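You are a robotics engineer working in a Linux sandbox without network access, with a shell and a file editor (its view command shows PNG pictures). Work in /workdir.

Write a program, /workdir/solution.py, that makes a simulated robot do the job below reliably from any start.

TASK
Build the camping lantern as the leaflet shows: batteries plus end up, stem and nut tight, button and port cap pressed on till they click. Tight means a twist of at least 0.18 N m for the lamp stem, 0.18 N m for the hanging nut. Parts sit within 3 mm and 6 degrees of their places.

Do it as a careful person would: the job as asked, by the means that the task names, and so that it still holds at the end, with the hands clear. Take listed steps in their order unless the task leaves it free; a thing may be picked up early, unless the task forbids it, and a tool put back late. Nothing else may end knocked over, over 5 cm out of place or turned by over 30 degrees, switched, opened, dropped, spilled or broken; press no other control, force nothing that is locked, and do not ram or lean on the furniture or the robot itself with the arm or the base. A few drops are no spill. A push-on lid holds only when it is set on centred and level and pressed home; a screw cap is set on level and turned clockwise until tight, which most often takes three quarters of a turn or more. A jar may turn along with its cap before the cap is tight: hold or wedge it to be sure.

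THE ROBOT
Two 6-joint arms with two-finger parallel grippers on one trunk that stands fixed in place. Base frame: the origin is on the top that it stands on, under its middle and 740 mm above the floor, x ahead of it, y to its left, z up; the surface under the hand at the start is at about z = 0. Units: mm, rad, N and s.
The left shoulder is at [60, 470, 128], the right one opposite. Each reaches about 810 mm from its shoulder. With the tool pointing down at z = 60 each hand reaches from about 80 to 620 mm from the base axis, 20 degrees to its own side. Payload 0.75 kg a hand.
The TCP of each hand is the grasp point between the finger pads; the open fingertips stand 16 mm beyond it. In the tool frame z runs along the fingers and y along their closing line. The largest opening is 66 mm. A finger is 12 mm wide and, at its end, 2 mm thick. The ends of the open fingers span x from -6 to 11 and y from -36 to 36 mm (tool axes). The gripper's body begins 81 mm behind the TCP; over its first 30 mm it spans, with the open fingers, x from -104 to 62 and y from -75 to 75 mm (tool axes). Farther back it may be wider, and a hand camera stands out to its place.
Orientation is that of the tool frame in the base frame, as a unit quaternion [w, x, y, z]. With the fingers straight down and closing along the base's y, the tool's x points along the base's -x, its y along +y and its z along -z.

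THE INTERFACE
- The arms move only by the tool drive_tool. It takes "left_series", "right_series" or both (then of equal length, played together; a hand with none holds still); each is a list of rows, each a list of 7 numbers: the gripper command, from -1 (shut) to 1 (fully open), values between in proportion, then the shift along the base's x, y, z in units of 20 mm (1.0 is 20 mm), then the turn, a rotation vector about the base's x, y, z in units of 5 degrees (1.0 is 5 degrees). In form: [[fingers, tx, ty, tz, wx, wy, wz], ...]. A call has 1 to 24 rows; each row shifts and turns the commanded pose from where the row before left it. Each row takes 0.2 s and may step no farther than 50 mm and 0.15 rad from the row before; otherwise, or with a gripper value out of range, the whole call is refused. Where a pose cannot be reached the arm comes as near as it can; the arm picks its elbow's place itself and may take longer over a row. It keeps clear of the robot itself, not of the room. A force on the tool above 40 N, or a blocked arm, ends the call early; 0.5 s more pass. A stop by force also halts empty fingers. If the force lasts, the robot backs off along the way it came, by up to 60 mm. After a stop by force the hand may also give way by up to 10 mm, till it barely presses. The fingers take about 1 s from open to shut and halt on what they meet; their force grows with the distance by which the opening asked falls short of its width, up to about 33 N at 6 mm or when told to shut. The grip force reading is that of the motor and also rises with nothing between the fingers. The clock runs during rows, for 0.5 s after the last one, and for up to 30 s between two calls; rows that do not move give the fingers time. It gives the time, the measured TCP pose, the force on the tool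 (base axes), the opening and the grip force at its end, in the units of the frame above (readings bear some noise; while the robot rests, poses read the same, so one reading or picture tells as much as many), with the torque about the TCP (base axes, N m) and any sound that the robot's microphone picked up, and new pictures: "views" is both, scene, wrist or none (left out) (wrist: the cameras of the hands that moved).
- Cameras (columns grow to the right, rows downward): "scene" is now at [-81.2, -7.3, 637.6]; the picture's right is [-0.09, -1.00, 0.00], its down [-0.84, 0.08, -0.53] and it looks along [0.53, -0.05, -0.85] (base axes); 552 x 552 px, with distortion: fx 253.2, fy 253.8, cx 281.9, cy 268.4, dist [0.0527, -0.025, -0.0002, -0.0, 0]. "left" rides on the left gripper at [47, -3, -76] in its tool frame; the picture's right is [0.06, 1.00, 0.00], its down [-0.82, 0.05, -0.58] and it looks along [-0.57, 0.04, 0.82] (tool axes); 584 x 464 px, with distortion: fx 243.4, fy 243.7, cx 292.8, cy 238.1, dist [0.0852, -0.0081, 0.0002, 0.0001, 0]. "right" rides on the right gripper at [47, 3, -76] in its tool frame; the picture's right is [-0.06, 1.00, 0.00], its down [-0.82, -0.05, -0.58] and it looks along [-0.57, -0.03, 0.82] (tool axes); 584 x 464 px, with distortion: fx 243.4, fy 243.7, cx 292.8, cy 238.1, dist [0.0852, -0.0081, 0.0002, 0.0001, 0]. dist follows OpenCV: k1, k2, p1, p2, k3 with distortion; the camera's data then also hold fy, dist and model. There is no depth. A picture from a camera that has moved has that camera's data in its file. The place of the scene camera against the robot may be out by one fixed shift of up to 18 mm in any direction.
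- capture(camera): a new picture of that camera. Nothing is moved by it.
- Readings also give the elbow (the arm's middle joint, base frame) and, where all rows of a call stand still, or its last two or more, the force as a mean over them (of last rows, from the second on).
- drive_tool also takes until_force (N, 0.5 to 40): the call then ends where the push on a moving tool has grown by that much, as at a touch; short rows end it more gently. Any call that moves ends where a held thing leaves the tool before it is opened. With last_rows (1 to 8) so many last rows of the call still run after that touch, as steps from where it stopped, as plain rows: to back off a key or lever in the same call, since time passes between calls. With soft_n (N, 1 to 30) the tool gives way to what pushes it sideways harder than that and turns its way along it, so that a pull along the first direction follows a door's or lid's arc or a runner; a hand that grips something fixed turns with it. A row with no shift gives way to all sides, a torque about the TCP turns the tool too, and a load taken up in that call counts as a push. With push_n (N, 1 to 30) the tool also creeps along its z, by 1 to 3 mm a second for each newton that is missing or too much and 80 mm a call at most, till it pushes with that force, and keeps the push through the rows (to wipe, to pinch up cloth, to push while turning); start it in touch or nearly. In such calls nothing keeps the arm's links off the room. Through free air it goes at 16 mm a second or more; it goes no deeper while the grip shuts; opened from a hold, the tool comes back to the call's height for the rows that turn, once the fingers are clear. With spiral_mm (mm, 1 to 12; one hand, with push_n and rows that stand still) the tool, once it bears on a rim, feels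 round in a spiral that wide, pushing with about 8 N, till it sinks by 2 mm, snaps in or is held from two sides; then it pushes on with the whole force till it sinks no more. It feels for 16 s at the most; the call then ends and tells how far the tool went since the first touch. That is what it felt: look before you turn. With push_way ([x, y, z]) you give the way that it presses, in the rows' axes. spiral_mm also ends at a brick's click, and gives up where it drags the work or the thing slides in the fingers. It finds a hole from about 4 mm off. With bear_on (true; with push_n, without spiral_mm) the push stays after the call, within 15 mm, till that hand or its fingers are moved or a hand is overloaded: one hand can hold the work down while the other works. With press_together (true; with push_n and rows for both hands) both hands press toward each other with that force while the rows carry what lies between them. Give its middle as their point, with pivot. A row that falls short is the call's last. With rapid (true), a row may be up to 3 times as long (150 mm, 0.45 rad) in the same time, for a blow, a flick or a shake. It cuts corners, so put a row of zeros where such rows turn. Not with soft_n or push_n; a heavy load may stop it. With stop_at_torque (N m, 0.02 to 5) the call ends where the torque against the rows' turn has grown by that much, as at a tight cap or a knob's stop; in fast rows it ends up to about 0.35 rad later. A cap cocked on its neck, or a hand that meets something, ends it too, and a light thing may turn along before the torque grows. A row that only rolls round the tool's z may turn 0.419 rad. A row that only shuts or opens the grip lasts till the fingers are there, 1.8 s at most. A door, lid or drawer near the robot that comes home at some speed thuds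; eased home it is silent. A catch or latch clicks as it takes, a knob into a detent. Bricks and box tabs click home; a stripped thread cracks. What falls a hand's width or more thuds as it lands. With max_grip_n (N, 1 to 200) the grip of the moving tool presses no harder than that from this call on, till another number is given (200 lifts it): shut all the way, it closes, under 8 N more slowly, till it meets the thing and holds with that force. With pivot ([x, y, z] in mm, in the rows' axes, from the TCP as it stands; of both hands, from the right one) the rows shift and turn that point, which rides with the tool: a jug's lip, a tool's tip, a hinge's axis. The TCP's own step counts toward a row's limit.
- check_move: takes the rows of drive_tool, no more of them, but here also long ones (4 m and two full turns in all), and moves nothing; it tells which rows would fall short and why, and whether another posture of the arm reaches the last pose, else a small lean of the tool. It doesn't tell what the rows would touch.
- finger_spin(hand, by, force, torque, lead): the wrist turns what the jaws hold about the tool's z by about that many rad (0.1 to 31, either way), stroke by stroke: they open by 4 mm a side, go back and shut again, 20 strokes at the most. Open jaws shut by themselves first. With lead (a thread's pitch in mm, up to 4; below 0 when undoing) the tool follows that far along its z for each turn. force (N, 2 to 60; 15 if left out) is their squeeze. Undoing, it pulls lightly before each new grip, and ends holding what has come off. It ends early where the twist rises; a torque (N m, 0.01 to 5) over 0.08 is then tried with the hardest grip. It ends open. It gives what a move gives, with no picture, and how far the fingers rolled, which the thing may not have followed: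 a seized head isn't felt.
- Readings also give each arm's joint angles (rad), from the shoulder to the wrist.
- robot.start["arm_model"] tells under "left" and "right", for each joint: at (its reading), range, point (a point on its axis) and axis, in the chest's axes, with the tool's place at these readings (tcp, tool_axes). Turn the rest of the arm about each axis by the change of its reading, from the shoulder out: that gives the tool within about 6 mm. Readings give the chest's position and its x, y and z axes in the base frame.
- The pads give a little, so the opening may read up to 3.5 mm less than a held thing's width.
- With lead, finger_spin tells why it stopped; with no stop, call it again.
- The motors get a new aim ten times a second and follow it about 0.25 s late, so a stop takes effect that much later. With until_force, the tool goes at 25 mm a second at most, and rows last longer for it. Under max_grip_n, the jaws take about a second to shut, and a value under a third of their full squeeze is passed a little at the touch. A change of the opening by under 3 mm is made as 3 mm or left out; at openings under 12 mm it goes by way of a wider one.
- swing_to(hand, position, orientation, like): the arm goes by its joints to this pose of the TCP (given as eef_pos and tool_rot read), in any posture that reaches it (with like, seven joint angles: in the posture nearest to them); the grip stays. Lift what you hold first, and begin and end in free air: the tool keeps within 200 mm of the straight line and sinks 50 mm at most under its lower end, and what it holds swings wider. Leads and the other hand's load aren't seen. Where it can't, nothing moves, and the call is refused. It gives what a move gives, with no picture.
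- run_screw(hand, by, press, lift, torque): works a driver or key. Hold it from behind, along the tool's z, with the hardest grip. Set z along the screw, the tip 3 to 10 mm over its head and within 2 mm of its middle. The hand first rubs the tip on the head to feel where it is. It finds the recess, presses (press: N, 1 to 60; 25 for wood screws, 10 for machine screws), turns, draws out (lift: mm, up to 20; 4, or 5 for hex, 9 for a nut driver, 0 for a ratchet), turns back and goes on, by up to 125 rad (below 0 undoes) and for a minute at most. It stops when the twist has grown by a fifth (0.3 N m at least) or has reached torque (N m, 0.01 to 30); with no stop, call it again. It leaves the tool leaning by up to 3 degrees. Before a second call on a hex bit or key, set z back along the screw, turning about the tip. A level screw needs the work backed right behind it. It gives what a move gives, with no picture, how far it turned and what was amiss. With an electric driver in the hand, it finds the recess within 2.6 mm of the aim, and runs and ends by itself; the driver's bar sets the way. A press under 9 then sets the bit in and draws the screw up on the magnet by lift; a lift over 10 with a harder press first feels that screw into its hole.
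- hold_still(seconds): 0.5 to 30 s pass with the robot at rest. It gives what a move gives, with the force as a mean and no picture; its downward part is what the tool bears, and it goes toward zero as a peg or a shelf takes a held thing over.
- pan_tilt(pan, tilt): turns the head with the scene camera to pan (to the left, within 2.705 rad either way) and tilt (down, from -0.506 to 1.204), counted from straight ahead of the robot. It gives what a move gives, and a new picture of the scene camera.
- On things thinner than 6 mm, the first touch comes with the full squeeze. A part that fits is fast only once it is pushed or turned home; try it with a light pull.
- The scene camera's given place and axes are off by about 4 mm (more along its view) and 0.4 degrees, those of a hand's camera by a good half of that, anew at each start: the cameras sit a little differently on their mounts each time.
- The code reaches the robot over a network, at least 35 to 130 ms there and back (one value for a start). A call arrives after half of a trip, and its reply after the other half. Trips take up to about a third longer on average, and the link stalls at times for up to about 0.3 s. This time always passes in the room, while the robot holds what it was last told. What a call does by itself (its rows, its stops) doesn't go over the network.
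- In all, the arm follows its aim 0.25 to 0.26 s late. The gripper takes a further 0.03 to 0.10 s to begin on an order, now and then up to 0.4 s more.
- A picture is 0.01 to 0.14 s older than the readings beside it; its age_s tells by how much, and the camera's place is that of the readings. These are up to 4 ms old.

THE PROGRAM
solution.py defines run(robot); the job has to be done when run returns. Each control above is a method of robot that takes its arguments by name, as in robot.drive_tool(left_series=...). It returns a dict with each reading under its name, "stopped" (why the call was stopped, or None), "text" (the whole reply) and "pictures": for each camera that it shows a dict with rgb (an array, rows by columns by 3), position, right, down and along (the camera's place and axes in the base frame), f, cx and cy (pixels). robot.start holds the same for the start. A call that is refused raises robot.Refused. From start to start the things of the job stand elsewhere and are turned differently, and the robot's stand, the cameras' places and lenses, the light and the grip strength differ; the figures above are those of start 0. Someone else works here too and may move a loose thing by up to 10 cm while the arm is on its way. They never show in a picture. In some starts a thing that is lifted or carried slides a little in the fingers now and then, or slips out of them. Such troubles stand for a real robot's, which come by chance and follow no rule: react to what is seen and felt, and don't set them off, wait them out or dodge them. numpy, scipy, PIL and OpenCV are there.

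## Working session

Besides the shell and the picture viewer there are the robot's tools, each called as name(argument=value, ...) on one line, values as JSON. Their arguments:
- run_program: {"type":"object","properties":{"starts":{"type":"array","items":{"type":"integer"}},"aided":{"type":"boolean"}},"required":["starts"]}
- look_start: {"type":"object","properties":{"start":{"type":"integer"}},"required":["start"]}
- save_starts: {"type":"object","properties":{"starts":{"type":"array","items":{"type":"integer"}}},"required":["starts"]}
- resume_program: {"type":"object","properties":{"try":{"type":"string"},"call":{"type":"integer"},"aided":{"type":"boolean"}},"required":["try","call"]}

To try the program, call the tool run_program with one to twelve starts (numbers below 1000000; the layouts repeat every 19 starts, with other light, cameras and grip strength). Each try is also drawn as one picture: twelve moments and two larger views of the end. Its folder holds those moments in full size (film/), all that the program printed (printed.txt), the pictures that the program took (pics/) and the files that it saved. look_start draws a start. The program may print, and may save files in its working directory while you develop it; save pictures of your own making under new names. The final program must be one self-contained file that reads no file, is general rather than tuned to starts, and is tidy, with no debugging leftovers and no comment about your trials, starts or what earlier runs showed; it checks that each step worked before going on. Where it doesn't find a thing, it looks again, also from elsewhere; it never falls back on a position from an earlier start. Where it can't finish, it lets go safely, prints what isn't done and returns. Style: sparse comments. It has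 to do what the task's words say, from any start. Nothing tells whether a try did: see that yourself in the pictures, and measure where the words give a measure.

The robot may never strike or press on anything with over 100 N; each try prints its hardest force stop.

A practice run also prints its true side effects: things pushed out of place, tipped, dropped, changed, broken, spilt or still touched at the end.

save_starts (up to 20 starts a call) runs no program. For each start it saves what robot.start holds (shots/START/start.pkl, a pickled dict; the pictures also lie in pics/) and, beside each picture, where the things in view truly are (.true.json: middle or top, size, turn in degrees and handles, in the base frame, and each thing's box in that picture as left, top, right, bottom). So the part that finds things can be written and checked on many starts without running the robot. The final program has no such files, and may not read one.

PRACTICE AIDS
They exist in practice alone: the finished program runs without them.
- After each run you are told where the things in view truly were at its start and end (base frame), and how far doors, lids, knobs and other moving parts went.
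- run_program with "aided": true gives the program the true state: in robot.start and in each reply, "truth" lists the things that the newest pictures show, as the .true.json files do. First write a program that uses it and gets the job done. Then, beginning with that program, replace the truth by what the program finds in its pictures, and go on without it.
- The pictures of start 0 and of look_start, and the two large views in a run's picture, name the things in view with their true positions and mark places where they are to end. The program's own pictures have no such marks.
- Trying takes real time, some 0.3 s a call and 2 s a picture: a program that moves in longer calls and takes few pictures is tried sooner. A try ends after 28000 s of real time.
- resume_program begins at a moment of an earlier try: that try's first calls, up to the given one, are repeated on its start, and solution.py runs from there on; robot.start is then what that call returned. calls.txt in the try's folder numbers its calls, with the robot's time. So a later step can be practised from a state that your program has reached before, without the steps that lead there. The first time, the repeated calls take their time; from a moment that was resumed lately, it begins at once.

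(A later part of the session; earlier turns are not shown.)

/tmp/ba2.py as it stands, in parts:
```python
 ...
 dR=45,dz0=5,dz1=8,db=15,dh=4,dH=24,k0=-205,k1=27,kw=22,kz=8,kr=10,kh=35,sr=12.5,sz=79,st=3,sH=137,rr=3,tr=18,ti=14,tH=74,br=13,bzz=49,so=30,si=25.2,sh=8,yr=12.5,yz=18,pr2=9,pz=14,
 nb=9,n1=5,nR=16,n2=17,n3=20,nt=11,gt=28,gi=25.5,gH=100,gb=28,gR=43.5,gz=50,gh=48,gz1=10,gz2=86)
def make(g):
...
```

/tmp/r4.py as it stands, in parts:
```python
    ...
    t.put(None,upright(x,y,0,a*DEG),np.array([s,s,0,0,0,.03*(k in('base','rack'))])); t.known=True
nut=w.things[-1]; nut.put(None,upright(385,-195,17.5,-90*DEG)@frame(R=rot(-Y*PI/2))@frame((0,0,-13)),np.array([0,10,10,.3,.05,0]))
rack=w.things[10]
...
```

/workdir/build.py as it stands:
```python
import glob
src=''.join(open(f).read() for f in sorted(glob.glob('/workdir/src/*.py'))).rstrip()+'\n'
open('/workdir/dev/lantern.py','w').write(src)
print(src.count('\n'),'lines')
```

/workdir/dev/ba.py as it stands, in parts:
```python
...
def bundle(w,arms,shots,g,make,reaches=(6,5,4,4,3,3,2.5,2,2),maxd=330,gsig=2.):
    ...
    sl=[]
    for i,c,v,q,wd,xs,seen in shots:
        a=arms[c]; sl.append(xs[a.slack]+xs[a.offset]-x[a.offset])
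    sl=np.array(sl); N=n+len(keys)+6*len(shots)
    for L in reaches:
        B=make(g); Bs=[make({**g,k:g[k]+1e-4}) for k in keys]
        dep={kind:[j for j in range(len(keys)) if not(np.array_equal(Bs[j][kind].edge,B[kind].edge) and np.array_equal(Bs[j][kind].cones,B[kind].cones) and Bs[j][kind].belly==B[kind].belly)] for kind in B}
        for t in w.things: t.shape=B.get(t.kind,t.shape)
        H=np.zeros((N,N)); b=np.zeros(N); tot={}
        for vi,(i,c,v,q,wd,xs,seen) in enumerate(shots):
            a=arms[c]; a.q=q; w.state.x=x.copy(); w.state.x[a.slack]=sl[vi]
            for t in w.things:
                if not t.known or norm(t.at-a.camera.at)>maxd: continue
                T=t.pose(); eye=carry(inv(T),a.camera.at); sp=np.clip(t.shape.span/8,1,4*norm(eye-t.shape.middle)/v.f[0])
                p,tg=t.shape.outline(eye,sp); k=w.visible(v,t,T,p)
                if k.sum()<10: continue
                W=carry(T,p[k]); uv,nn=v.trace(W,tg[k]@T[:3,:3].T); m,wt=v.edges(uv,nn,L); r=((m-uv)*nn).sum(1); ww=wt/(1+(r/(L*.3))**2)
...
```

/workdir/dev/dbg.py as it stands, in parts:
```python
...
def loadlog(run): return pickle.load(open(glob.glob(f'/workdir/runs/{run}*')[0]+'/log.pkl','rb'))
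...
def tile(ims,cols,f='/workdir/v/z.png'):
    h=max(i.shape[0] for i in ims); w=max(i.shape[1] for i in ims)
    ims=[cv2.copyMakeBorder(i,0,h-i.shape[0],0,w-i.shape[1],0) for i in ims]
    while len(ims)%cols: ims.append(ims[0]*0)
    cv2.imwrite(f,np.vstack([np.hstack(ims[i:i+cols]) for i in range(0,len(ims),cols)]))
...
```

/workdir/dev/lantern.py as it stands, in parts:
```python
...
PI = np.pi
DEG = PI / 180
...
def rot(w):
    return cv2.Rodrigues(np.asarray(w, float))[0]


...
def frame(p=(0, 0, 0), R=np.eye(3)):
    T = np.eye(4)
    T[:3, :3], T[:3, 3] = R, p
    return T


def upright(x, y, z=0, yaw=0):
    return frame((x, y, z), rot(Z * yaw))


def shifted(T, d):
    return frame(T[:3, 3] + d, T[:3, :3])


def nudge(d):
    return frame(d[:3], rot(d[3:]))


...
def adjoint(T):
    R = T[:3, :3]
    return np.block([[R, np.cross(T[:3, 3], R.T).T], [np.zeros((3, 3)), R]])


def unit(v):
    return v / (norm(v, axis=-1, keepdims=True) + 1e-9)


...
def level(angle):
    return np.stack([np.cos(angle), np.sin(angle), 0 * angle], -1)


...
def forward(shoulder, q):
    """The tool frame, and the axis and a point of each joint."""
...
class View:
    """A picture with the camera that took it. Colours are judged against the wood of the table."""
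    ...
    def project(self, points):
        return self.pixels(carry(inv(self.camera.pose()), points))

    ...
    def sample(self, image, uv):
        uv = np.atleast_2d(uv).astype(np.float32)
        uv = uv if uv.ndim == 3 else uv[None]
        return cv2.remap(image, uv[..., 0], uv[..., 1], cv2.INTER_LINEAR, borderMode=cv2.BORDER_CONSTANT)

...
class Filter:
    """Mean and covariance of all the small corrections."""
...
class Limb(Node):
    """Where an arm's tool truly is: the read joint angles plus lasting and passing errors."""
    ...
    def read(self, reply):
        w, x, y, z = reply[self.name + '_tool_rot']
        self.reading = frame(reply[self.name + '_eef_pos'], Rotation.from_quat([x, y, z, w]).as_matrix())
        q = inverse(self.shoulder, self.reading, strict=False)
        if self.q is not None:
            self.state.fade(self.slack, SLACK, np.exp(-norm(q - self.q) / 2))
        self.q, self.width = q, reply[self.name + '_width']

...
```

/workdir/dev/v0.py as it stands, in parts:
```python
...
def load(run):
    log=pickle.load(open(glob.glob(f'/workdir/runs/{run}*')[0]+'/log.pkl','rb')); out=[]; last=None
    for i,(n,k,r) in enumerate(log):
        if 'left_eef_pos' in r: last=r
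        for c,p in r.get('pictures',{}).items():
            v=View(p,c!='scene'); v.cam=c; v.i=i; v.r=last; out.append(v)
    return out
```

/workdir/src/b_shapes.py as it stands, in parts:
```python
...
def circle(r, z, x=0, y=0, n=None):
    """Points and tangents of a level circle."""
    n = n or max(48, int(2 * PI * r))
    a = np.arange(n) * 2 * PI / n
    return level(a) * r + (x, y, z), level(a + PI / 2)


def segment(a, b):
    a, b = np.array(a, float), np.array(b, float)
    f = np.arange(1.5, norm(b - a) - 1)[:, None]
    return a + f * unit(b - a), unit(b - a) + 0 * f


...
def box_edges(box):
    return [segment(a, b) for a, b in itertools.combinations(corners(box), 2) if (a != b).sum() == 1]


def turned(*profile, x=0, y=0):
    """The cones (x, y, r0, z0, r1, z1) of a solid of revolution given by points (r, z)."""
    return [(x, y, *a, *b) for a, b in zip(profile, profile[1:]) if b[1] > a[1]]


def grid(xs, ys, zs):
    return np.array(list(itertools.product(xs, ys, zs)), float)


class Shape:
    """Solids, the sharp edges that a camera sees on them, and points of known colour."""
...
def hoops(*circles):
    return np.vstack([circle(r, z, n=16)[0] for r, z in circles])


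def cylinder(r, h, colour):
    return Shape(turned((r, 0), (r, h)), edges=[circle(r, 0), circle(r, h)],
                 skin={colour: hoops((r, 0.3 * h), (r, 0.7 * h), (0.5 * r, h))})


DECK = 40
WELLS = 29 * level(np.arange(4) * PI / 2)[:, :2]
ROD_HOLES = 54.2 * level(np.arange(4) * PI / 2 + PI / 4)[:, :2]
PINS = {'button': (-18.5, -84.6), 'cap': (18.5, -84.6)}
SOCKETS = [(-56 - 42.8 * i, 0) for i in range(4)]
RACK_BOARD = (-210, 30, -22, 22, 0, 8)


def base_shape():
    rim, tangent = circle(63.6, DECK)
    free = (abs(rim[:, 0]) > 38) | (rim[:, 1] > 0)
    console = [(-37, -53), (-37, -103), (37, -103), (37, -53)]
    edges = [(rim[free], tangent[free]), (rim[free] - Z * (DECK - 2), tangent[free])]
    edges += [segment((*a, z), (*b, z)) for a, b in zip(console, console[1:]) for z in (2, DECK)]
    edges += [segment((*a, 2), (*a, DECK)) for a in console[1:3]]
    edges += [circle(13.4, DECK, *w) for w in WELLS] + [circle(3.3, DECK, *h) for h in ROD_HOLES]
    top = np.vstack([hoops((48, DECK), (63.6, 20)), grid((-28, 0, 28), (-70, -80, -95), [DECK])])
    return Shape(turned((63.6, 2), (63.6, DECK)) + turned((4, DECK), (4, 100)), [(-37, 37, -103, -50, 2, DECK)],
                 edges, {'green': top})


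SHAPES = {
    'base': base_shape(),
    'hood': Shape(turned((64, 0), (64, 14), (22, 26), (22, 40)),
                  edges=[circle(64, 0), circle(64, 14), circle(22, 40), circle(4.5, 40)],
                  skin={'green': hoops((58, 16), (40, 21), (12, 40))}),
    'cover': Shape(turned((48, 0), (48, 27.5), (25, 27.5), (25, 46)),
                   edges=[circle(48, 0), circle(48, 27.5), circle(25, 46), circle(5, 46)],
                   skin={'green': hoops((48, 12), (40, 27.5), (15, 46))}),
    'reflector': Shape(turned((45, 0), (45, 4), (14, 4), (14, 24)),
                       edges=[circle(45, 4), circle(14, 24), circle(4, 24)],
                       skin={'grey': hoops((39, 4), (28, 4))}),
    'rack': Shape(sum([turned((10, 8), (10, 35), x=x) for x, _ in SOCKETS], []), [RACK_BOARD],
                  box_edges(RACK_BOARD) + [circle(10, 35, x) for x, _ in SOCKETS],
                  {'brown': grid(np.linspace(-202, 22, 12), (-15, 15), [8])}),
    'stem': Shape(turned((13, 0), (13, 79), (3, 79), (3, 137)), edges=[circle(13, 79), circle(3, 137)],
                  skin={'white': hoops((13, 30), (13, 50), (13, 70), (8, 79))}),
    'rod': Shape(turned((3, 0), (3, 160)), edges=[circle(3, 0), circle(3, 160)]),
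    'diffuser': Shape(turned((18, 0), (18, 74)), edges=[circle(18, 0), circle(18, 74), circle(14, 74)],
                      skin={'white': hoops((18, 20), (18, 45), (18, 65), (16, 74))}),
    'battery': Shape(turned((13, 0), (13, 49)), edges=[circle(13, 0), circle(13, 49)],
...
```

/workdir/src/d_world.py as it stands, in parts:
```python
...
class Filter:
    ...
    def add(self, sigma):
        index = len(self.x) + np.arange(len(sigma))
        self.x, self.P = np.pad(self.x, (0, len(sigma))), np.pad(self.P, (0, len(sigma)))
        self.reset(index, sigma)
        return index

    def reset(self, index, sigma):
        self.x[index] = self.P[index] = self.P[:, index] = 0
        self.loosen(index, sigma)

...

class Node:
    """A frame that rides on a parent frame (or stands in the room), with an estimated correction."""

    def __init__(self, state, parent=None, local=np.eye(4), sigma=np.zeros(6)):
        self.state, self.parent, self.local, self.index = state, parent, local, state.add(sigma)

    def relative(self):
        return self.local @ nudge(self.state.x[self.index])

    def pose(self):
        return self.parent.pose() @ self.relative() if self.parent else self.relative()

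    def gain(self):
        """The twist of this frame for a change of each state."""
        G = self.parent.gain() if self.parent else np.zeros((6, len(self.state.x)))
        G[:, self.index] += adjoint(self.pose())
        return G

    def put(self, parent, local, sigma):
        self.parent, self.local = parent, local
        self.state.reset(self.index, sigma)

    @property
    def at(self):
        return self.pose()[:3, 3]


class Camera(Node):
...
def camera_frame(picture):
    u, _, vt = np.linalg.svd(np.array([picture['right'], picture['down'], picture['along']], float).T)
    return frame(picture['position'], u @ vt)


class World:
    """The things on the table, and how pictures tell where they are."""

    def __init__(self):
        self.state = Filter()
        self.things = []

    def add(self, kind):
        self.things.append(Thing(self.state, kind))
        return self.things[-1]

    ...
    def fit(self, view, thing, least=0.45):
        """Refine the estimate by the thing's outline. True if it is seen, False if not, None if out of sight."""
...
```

View /workdir/v/z.png

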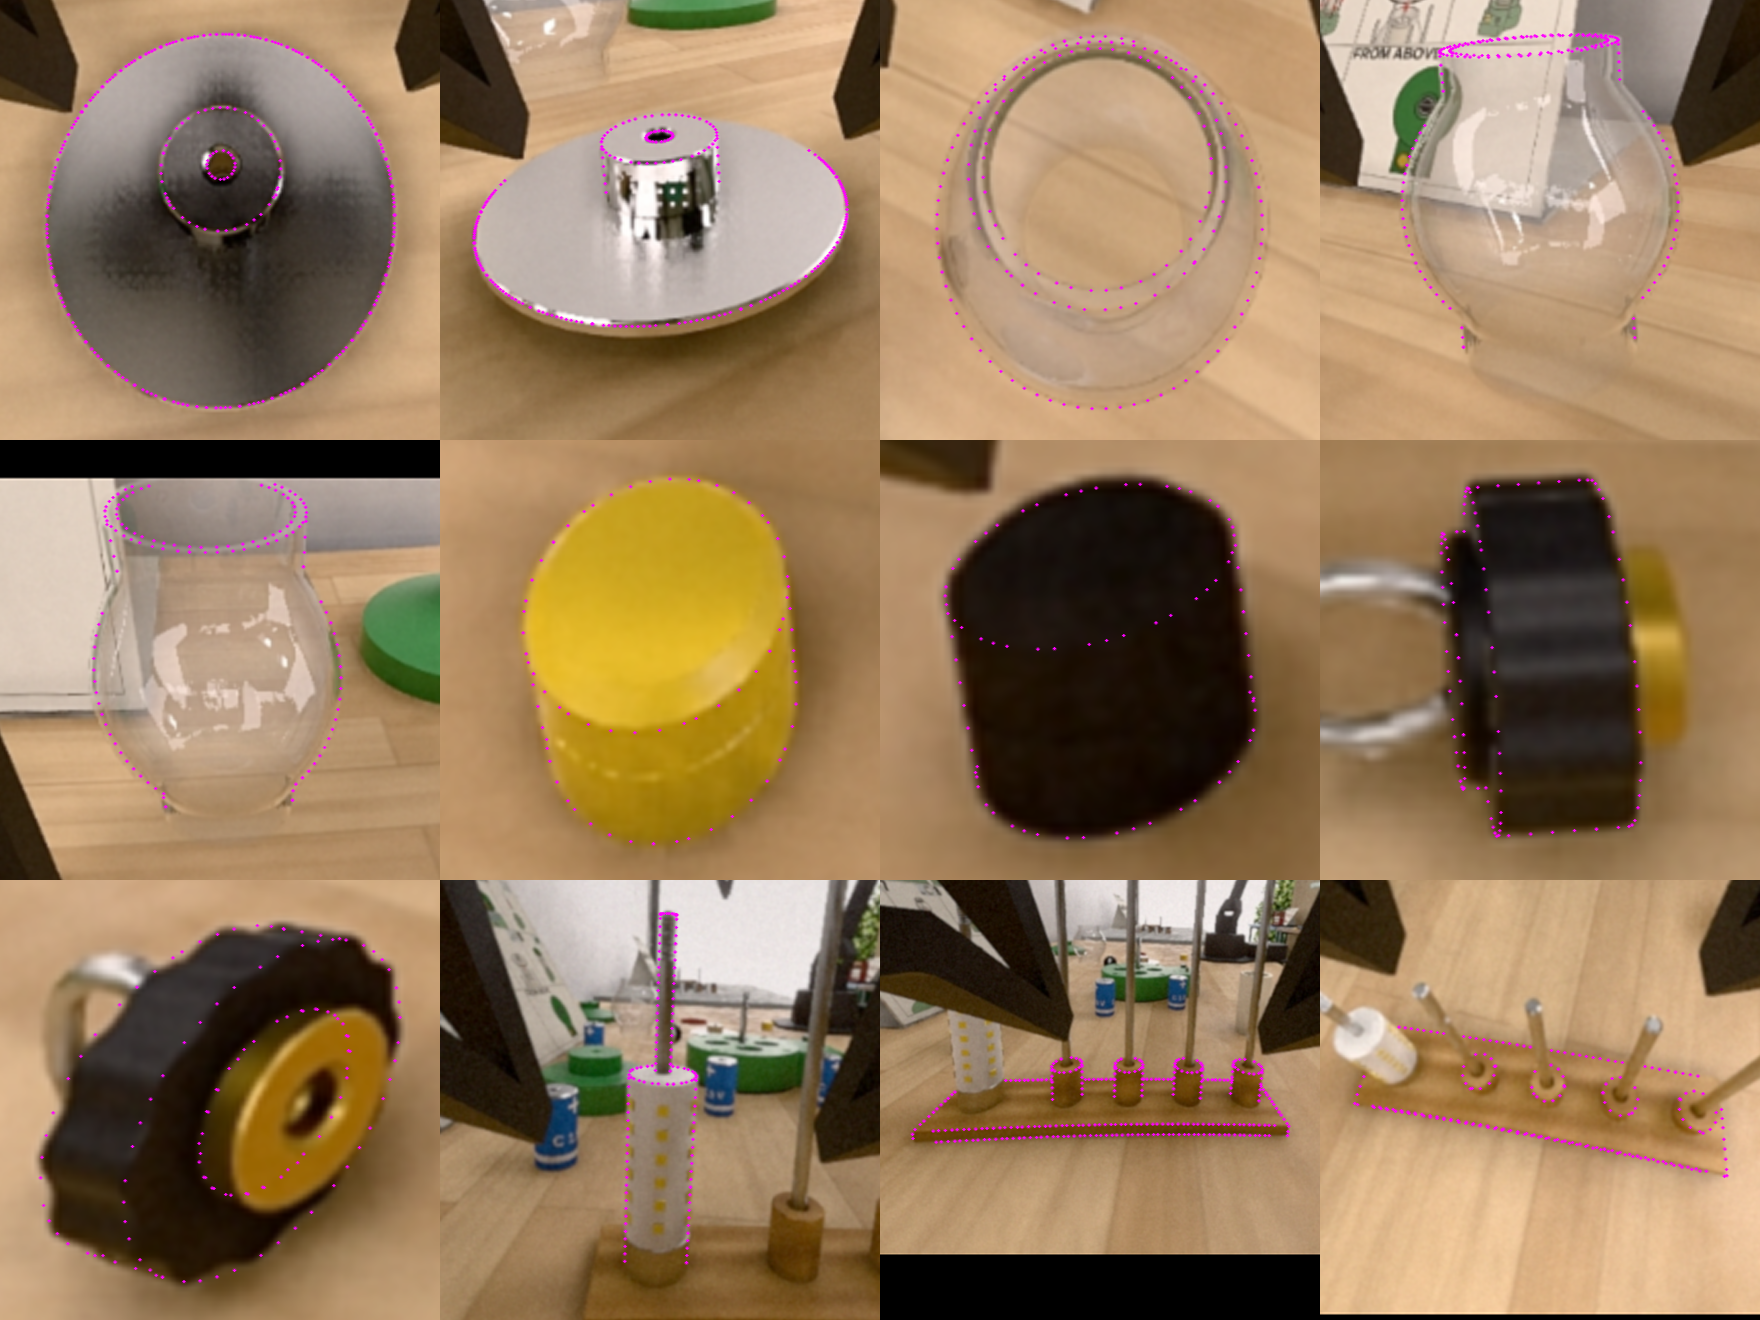

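```bash
cd /workdir; python - <<'E'
import re
s=open('src/b_shapes.py').read()
i=s.index('DECK = 40')
s=s[:i]+'''DECK = 40
WELLS = 29 * level(np.arange(4) * PI / 2)[:, :2]
ROD_HOLES = 54.4 * level(np.arange(4) * PI / 2 + PI / 4)[:, :2]
PINS = {'button': (-18.5, -84.6), 'cap': (18.5, -84.6)}
SOCKETS = [(-56 - 42.7 * i, 0) for i in range(4)]
RACK_BOARD = (-204.5, 25, -25, 25, 0, 8)


def base_shape():
    rim, tangent = circle(63.8, DECK)
    free = (abs(rim[:, 0]) > 38) | (rim[:, 1] > 0)
    console = [(-37, -53), (-37, -103), (37, -103), (37, -53)]
    edges = [(rim[free], tangent[free]), (rim[free] - Z * (DECK - 0.5), tangent[free])]
    edges += [segment((*a, z), (*b, z)) for a, b in zip(console, console[1:]) for z in (0.5, DECK)]
    edges += [segment((*a, 0.5), (*a, DECK)) for a in console[1:3]]
    edges += [circle(13.4, DECK, *w) for w in WELLS] + [circle(3.3, DECK, *h) for h in ROD_HOLES]
    top = np.vstack([hoops((48, DECK), (63.8, 20)), grid((-30, -8, 8, 30), (-66, -76, -97), [DECK])])
    return Shape(turned((63.8, 0.5), (63.8, DECK)) + turned((4, DECK), (4, 100)), [(-37, 37, -103, -50, 0.5, DECK)],
                 edges, {'green': top})


SHAPES = {
    'base': base_shape(),
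    'hood': Shape(turned((64, 0), (64, 14), (22, 26), (22, 40)),
                  edges=[circle(64, 0), circle(64, 14), circle(22, 40), circle(4.5, 40)],
                  skin={'green': hoops((58, 16), (40, 21), (12, 40))}),
    'cover': Shape(turned((47.9, 0), (47.9, 27), (24.8, 27), (24.8, 45)),
                   edges=[circle(47.9, 0), circle(47.9, 27), circle(24.8, 45), circle(4.4, 45)],
                   skin={'green': hoops((48, 12), (40, 27), (15, 45))}),
    'reflector': Shape(turned((24, 0), (24, 6), (44.8, 6), (44.8, 9.2), (14.6, 9.2), (14.6, 23.4)),
                       edges=[circle(44.8, 9.2), circle(14.6, 23.4), circle(3.4, 23.4)],
                       skin={'grey': hoops((39, 9.2), (28, 9.2))}),
    'rack': Shape(sum([turned((10, 8), (10, 35), x=x) for x, _ in SOCKETS], []), [RACK_BOARD],
                  box_edges(RACK_BOARD) + [circle(10, 35, x) for x, _ in SOCKETS],
                  {'brown': grid(np.linspace(-198, 18, 12), (-17, 17), [8])}),
    'stem': Shape(turned((12.5, 0), (12.5, 79.6), (2.8, 79.6), (2.8, 136)), edges=[circle(12.5, 79.6), circle(2.8, 136)],
                  skin={'white': hoops((12.5, 30), (12.5, 50), (12.5, 70), (8, 79.6))}),
    'rod': Shape(turned((2.9, 0), (2.9, 160)), edges=[circle(2.9, 0), circle(2.9, 160)]),
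    'diffuser': Shape(turned((18, 0), (18, 73.5)), edges=[circle(18, 0), circle(18, 73.5), circle(14, 73.5)],
                      skin={'white': hoops((18, 20), (18, 45), (18, 65), (16, 73.5))}),
    'battery': Shape(turned((13, 0), (13, 48)), edges=[circle(13, 0), circle(13, 48)],
                     skin={'blue': hoops((13, 16), (13, 28), (13, 40)), 'grey': hoops((8, 48))}),
    'seal': Shape(turned((30.2, 0), (30.2, 7)), edges=[circle(30.2, 0), circle(30.2, 7), circle(25.5, 7)],
                  skin={'red': hoops((27.8, 7), (30.2, 4))}),
    'button': cylinder(12.5, 15.5, 'yellow'),
    'nut': Shape(turned((9, 0), (9, 5), (16.4, 5), (16.4, 17.6), (12, 17.6), (12, 20.5)),
                 edges=[circle(9, 0), circle(16.4, 5), circle(16.4, 17.6), circle(12, 20.5)],
                 skin={'black': hoops((16.4, 8), (16.4, 15), (13, 5), (14, 17.6)), 'yellow': hoops((9, 2), (6.5, 0))}),
    'cap': cylinder(9, 13.5, 'black'),
    'globe': Shape(turned((28, 0), (28, 14), (38, 29), (43.6, 50), (38, 71), (28, 86), (28, 100)),
                   edges=[circle(28, 100), circle(24.8, 100)], belly=(43.6, 50, 44),
                   skin={'pale': hoops((35, 50), (20, 50), (20, 70))}),
}


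'''
open('src/b_shapes.py','w').write(s)
s=open('src/d_world.py').read()
i=s.index('class Node:'); j=s.index('    @property\n    def at(self)')
s=s[:i]+'''class Node:
    """A frame that rides on a parent frame (or stands in the room), with an estimated correction."""

    def __init__(self, state, parent=None, local=np.eye(4), sigma=np.zeros(6)):
        self.state, self.index = state, state.add(sigma)
        self.put(parent, local, sigma)

    def put(self, parent, local, sigma, pivot=None):
        """Start afresh; sigma is along and about the parent's axes through the pivot."""
        self.parent, self.local = parent, local
        self.pivot = frame(local[:3, 3] if pivot is None else pivot)
        self.state.reset(self.index, sigma)

    def relative(self):
        return self.pivot @ nudge(self.state.x[self.index]) @ shifted(self.local, -self.pivot[:3, 3])

    def pose(self):
        return self.parent.pose() @ self.relative() if self.parent else self.relative()

    def gain(self):
        """The twist of this frame for a change of each state."""
        G = self.parent.gain() if self.parent else np.zeros((6, len(self.state.x)))
        pivot = shifted(self.pivot, self.state.x[self.index[:3]])
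        G[:, self.index] += adjoint(self.parent.pose() @ pivot if self.parent else pivot)
        return G

'''+s[j:]
open('src/d_world.py','w').write(s)
E
python build.py; cat > /tmp/t.py <<'E'
import sys; sys.path.insert(0,'/workdir/dev')
from dbg import *
log=loadlog('004'); p=[r['pictures']['scene'] for n,k,r in log if 'scene' in r.get('pictures',{})][-1]
w=World(); c=Camera(w.state,None,camera_frame(p),np.array([10,10,10,.01,.01,.01])); v=View(p,c)
b=np.array([278,-26,0])+rot(Z*-82*DEG)@[0,20,0]
T=[('base',b[0],b[1],-82),('cover',446,74,0),('hood',575,-440,0),('battery',230,55,0),('battery',482,-76,0),('battery',442,200,0),('battery',331,96,0),('seal',345,-464,0),('diffuser',142,130,0),('reflector',309,-289,0),('rack',372,292,5),('globe',455,-290,0)]
for k,x,y,a in T:
    t=w.add(k); t.put(None,upright(x,y,0,a*DEG),np.array([.5,.5,0,0,0,.01])); t.known=True; print(k,w.fit(v,t),getattr(t,'support',0),getattr(t,'colour',0))
print(w.state.x[c.index],c.at)
xs=np.arange(850,-250,-1.); ys=np.arange(750,-750,-1.); g=grid(xs,ys,[0]); im=v.sample(v.rgb,v.project(g).reshape(len(xs),len(ys),2))[...,::-1].clip(0,255); im=(255*(im/255)**.6).astype(np.uint8).copy()
for x in range(-200,850,100): cv2.line(im,(0,850-x),(1500,850-x),(255,128,0)); cv2.putText(im,str(x),(0,850-x),0,.5,(0,0,255))
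for y in range(-700,750,100): cv2.line(im,(750-y,0),(750-y,1100),(255,128,0)); cv2.putText(im,str(y),(750-y,15),0,.5,(0,0,255))
cv2.imwrite('/workdir/v/z.png',im)
E
python /tmp/t.py
```

```text
633 lines
base True 0.84205 0.9087332515593838
cover True 0.7819429 0.9220040931533544
hood True 0.7071731 0.9435945368827657
battery True 0.8828855 0.6931258783925597
battery True 0.86259204 0.6877217700874264
battery True 0.9220697 0.6204206150406125
battery True 0.90597945 0.5913033305021765
seal True 0.8769244 0.40023832854170066
diffuser True 0.8659694 0.864871138661373
reflector True 0.8497638 0.9999235651709817
rack True 0.5704307 0.9054968697684151
globe False 0.34207794 0.8435650715718463
[-12.04  -5.01  10.23  -0.01  -0.     0.01] [-93.24 -12.21 647.83]
```

View /workdir/v/z.png

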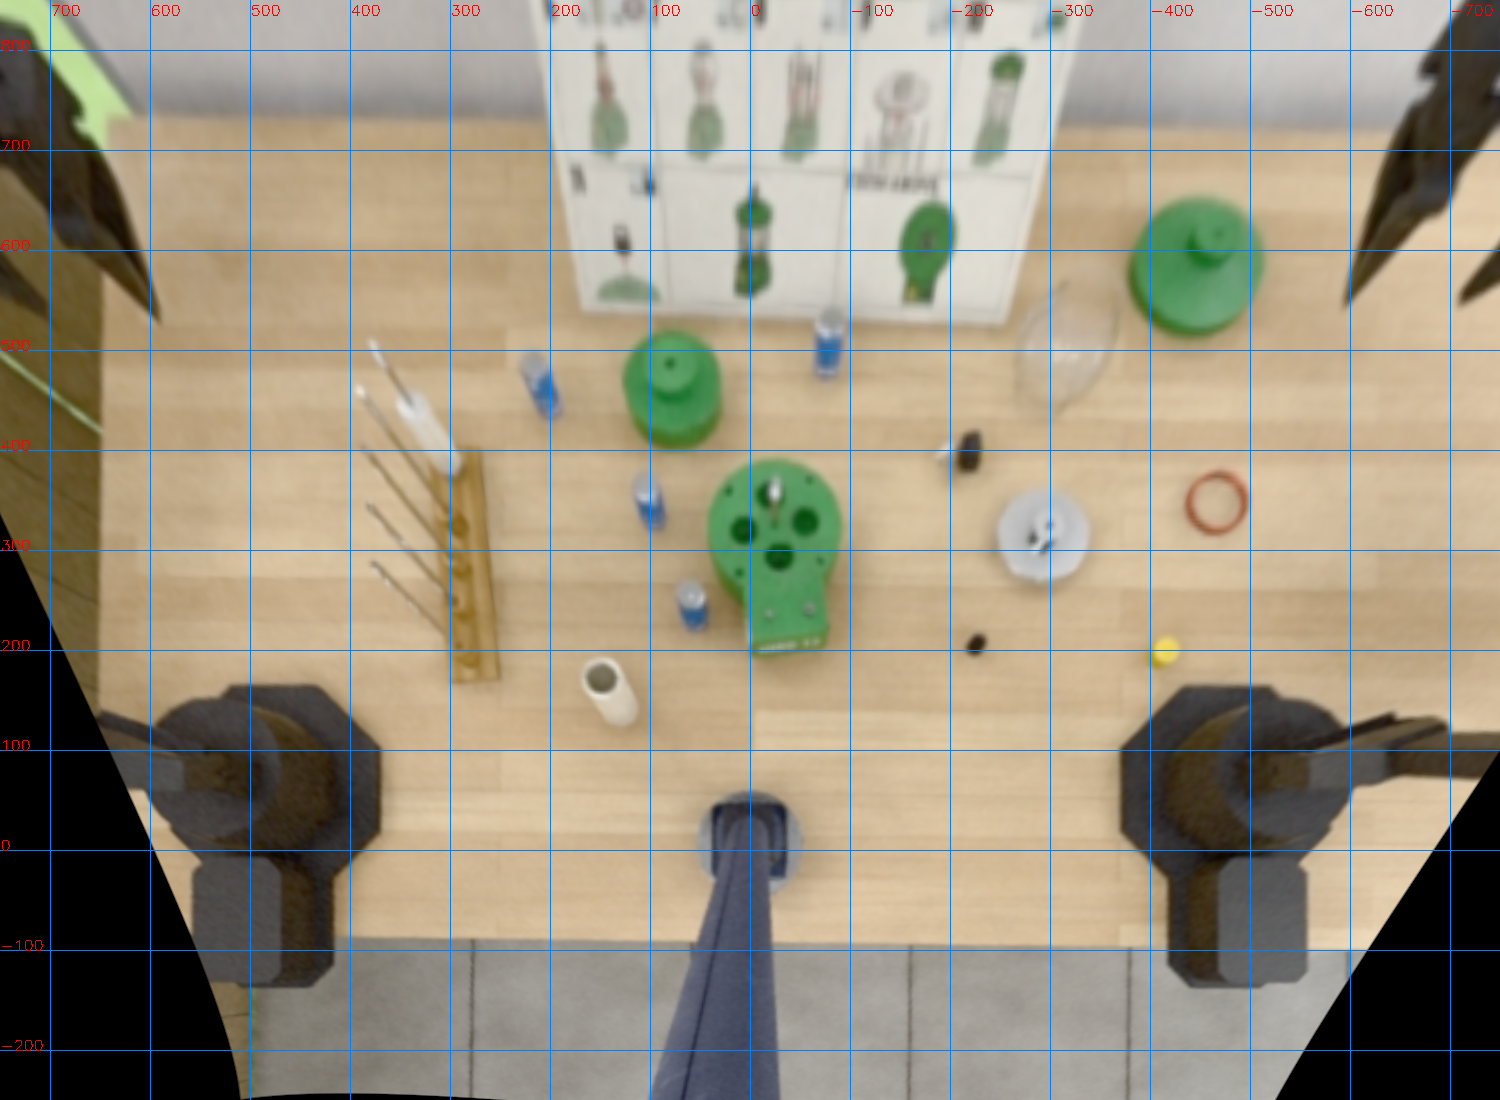

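```bash
cd /workdir
sed -i 's/^        H=np.zeros((N,N)); b=np.zeros(N); tot={}/        H=np.zeros((N,N)); b=np.zeros(N); tot={}/; s/^    out=\[\]$/    out=[]; w.normal=(H,b,pr,cur,n+len(keys))/' dev/ba.py; sed -i 's/nb=9,n1=5/nb=9,n1=5/; s/^nut.local=.*//; s/^for s in out.*//; s/^w.P0\[nut.*//' /tmp/ba2.py; sed -i 's/np.array(\[0,10,10,.3,.05,0\])/np.array([3,3,1,.02,.02,.2])/; s/upright(385,-195,17.5,-90\*DEG)@frame(R=rot(-Y\*PI\/2))@frame((0,0,-13))/upright(385.5,-225.7,16,-82.5*DEG)@frame(R=rot(-Y*PI\/2))/' /tmp/r4.py; python /tmp/ba2.py; cat > /tmp/reg.py <<'E'
import sys; sys.path.insert(0,'/workdir/dev')
from dbg import *
w,arms,shots=pickle.load(open('/tmp/r4.pkl','rb')); H,b,pr,cur,n0=w.normal; nv=len(shots)
H=H/.5**2; b=b/.5**2; b=b+H@cur
def tau(a,q):
    T,ax,pt=forward(a.shoulder,q); ms=[(0.8,(pt[1]+pt[2])/2,1),(0.6,(pt[2]+pt[3])/2,2),(0.7,pt[3]+90*T[:3,2],5)]
    return np.array([sum(np.cross(p-pt[j],-Z*m*9.8)@ax[j] for m,p,k in ms if k>=j)/1000 for j in range(6)])
def basis(a,q,opts):
    B=[];S=[];nm=[]
    T,ax,pt=forward(a.shoulder,q); J=np.hstack([np.cross(ax,T[:3,3]-pt),ax]).T; Ji=lambda v: np.linalg.solve(J,v)
    if 'gain' in opts:
        for j in range(6): B.append(np.eye(6)[j]*q[j]); S.append(.5*DEG); nm.append(f'g{j}')
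    for k in(1,2,3):
      if f'sin{k}' in opts:
        for j in range(6):
            for f in(np.sin,np.cos): B.append(np.eye(6)[j]*f(k*q[j])); S.append(.4*DEG); nm.append(f'{f.__name__}{k}_{j}')
    if 'flex' in opts:
        t=tau(a,q)
        for j in (1,2,3,4): B.append(np.eye(6)[j]*t[j]); S.append((.3 if j<3 else 1)*DEG); nm.append(f'f{j}')
    if 'pos' in opts:
        for j in range(3): B.append(Ji(np.eye(6)[j])); S.append(2); nm.append(f'p{j}')
    if 'tilt' in opts:
        for e in(X,Y): B.append(Ji(np.r_[np.cross(e,T[:3,3]-pt[0]),e])); S.append(.5*DEG); nm.append('tilt')
    if 'len' in opts:
        for d in(pt[2]-pt[1],pt[3]-pt[2],T[:3,2]): B.append(Ji(np.r_[unit(d),0,0,0])); S.append(2); nm.append('len')
    if 'tcp' in opts:
        for j in range(3): B.append(Ji(np.r_[T[:3,j],0,0,0])); S.append(2); nm.append(f'tcp{j}')
        for j in range(2): B.append(Ji(np.r_[0,0,0,T[:3,j]])); S.append(1*DEG); nm.append(f'tcpw{j}')
    if 'dir' in opts:
        for j in range(6): B.append(np.eye(6)[j]*DIR[tuple(q)][j]); S.append(.3*DEG); nm.append(f'd{j}')
    return np.array(B).reshape(-1,6).T,S,nm
log=loadlog('004'); DIR={}; st=Filter(); L={h:Limb(st,h,log[0][2]) for h in arms}; dd={h:np.zeros(6) for h in arms}
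for n,k,r in log:
    if 'left_eef_pos' in r:
        for h,a in L.items(): q=a.q; a.read(r); dd[h]=np.clip(dd[h]+(a.q-q)/(.3*DEG),-1,1); DIR[tuple(a.q)]=dd[h]
def ev(opts,ss,show=False):
    _,S,nm=basis(arms['left'],shots[0][3],opts); m=len(S); N=n0+6*nv; A=np.zeros((N,N+2*m)); A[:,:N]=np.eye(N)
    for vi,s in enumerate(shots): A[n0+6*vi:n0+6*vi+6,N+m*(s[1]=='left'):][:,:m]=basis(arms[s[1]],s[3],opts)[0]
    p=np.r_[pr[:n0],np.full(6*nv,1/(ss*DEG)**2),np.tile(1/np.square(S),2)]
    Hh=A.T@H@A+np.diag(p); bb=A.T@b; x=np.linalg.solve(Hh,bb); sc=1/np.sqrt(p)
    if show: print({k:round(float(v if s>1 else v/DEG),2) for k,v,s in zip(nm*2,x[N:],S*2) if 1} if 0 else [(k,round(float(v if s>1 else v/DEG),2)) for k,v,s in zip(nm*2,x[N:],S*2)])
    return .5*bb@x-.5*np.linalg.slogdet(Hh*sc*sc[:,None])[1]
e0=ev([],.25)
for o in ([],['gain'],['sin1'],['sin2'],['sin3'],['flex'],['pos'],['tilt'],['len'],['tcp'],['dir'],['sin1','dir'],['flex','dir'],['tcp','dir'],['sin1','sin2','dir'],['gain','flex','dir'],['sin1','flex','dir'],['sin1','flex','pos','tilt','len','tcp','dir']):
    print(o,[round(ev(o,s)-e0) for s in(.03,.06,.1,.15,.25)])
ev(['sin1','flex','pos','tilt','len','tcp','dir'],.08,True)
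E
python /tmp/reg.py
```

```text
True [-1.09  2.87 -0.46 -0.01 -0.   -0.  ]
True [ 2.13  1.75 -5.34 -0.   -0.    0.  ]
{'base': 0.74, 'cover': 0.71, 'battery': 0.78, 'nut': 0.59, 'cap': 0.74, 'reflector': 0.77, 'seal': 0.79, 'globe': 0.37, 'hood': 0.83, 'button': 0.77, 'diffuser': 0.7, 'rack': 0.71, 'stem': 0.52, 'rod': 0.69}
bR=63.8(0.1), bH=40.1(0.1), bz=0.4(0.1), cw=37.0(0.1), cL=102.8(0.2), wr=13.4(0.0), wR=29.0(0.0), hr=3.3(0.0), hR=54.2(0.1), pr=3.9(0.0), hz1=14.0(0.1), hz2=26.0(2.0), hb=21.9(0.1), hh=4.8(0.2), hR0=64.0(0.1), cR=47.8(0.1), cz=26.8(0.1), cb=24.8(0.1), ch=4.4(0.1), cH=44.8(0.1), hH=40.0(0.1), dR=44.7(0.1), dz0=9.3(0.1), dz1=9.3(0.1), db=14.5(0.1), dh=3.3(0.1), dH=23.2(0.2), k0=-204.3(0.4), k1=25.0(0.2), kw=24.7(0.1), kz=7.6(0.1), kr=9.8(0.1), kh=34.6(0.2), sr=12.5(2.0), sz=79.5(0.3), st=2.7(0.1), sH=135.2(0.4), rr=2.8(0.0), tr=18.0(0.1), ti=13.9(0.1), tH=73.0(0.3), br=13.0(0.0), bzz=47.1(0.1), so=30.3(0.1), si=25.6(0.1), sh=6.5(0.1), yr=12.5(2.0), yz=15.5(0.3), pr2=8.9(0.0), pz=13.5(0.2), nb=9.3(0.1), n1=5.7(0.1), nR=16.4(0.0), n2=18.4(0.1), n3=21.3(0.1), nt=12.1(0.1), gt=27.1(0.1), gi=25.0(0.1), gH=99.5(0.2), gb=28.2(0.2), gR=43.8(0.1), gz=50.6(0.2), gh=41.6(0.5), gz1=10.0(2.0), gz2=86.0(2.0)
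[[  -0.      0.99   -0.13  385.74]
 [   0.      0.13    0.99 -226.59]
 [   1.     -0.     -0.     16.09]
 [   0.      0.      0.      1.  ]]
[] [-2830, -988, -368, -125, 0]
['gain'] [-1547, -547, -194, -49, 23]
['sin1'] [-1434, -515, -186, -48, 21]
['sin2'] [-2161, -762, -288, -99, -1]
['sin3'] [-2276, -784, -292, -99, -2]
['flex'] [-2694, -952, -358, -123, -2]
['pos'] [-2591, -868, -302, -83, 25]
['tilt'] [-2773, -968, -363, -125, -1]
['len'] [-2680, -909, -330, -109, 2]
['tcp'] [-2806, -974, -360, -121, -2]
['dir'] [-2144, -731, -260, -77, 14]
['sin1', 'dir'] [-1219, -432, -152, -35, 23]
['flex', 'dir'] [-2030, -710, -259, -81, 10]
['tcp', 'dir'] [-2124, -722, -255, -75, 11]
['sin1', 'sin2', 'dir'] [-1078, -383, -143, -40, 12]
['gain', 'flex', 'dir'] [-1124, -396, -134, -26, 24]
['sin1', 'flex', 'dir'] [-978, -350, -124, -27, 21]
['sin1', 'flex', 'pos', 'tilt', 'len', 'tcp', 'dir'] [-814, -285, -92, -11, 24]
[('sin1_0', -0.41), ('cos1_0', 0.23), ('sin1_1', -0.33), ('cos1_1', 0.18), ('sin1_2', -0.24), ('cos1_2', -0.5), ('sin1_3', -1.46), ('cos1_3', 0.27), ('sin1_4', 0.27), ('cos1_4', 0.05), ('sin1_5', -0.12), ('cos1_5', 0.02), ('f1', 0.13), ('f2', 0.17), ('f3', -2.19), ('f4', 0.72), ('p0', 1.57), ('p1', -2.67), ('p2', 2.71), ('tilt', -0.06), ('tilt', -0.03), ('len', -0.85), ('len', 0.39), ('len', 0.92), ('tcp0', -0.68), ('tcp1', -0.15), ('tcp2', 0.92), ('tcpw0', 0.26), ('tcpw1', -0.08), ('d0', 0.01), ('d1', -0.09), ('d2', -0.2), ('d3', -0.04), ('d4', -0.23), ('d5', -0.21), ('sin1_0', 0.17), ('cos1_0', -0.13), ('sin1_1', 0.24), ('cos1_1', -0.22), ('sin1_2', 0.11), ('cos1_2', -0.13), ('sin1_3', -0.83), ('cos1_3', 0.02), ('sin1_4', 0.25), ('cos1_4', -0.02), ('sin1_5', 0.42), ('cos1_5', 0.34), ('f1', 0.01), ('f2', 0.01), ('f3', -0.93), ('f4', -0.05), ('p0', -4.03), ('p1', -1.25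), ('p2', 2.05), ('tilt', 0.17), ('tilt', 0.1), ('len', -1.27), ('len', -0.25), ('len', -0.24), ('tcp0', -0.32), ('tcp1', -0.19), ('tcp2', -0.24), ('tcpw0', 0.15), ('tcpw1', 0.21), ('d0', -0.03), ('d1', 0.0), ('d2', -0.01), ('d3', 0.06), ('d4', 0.04), ('d5', 0.0)]
```

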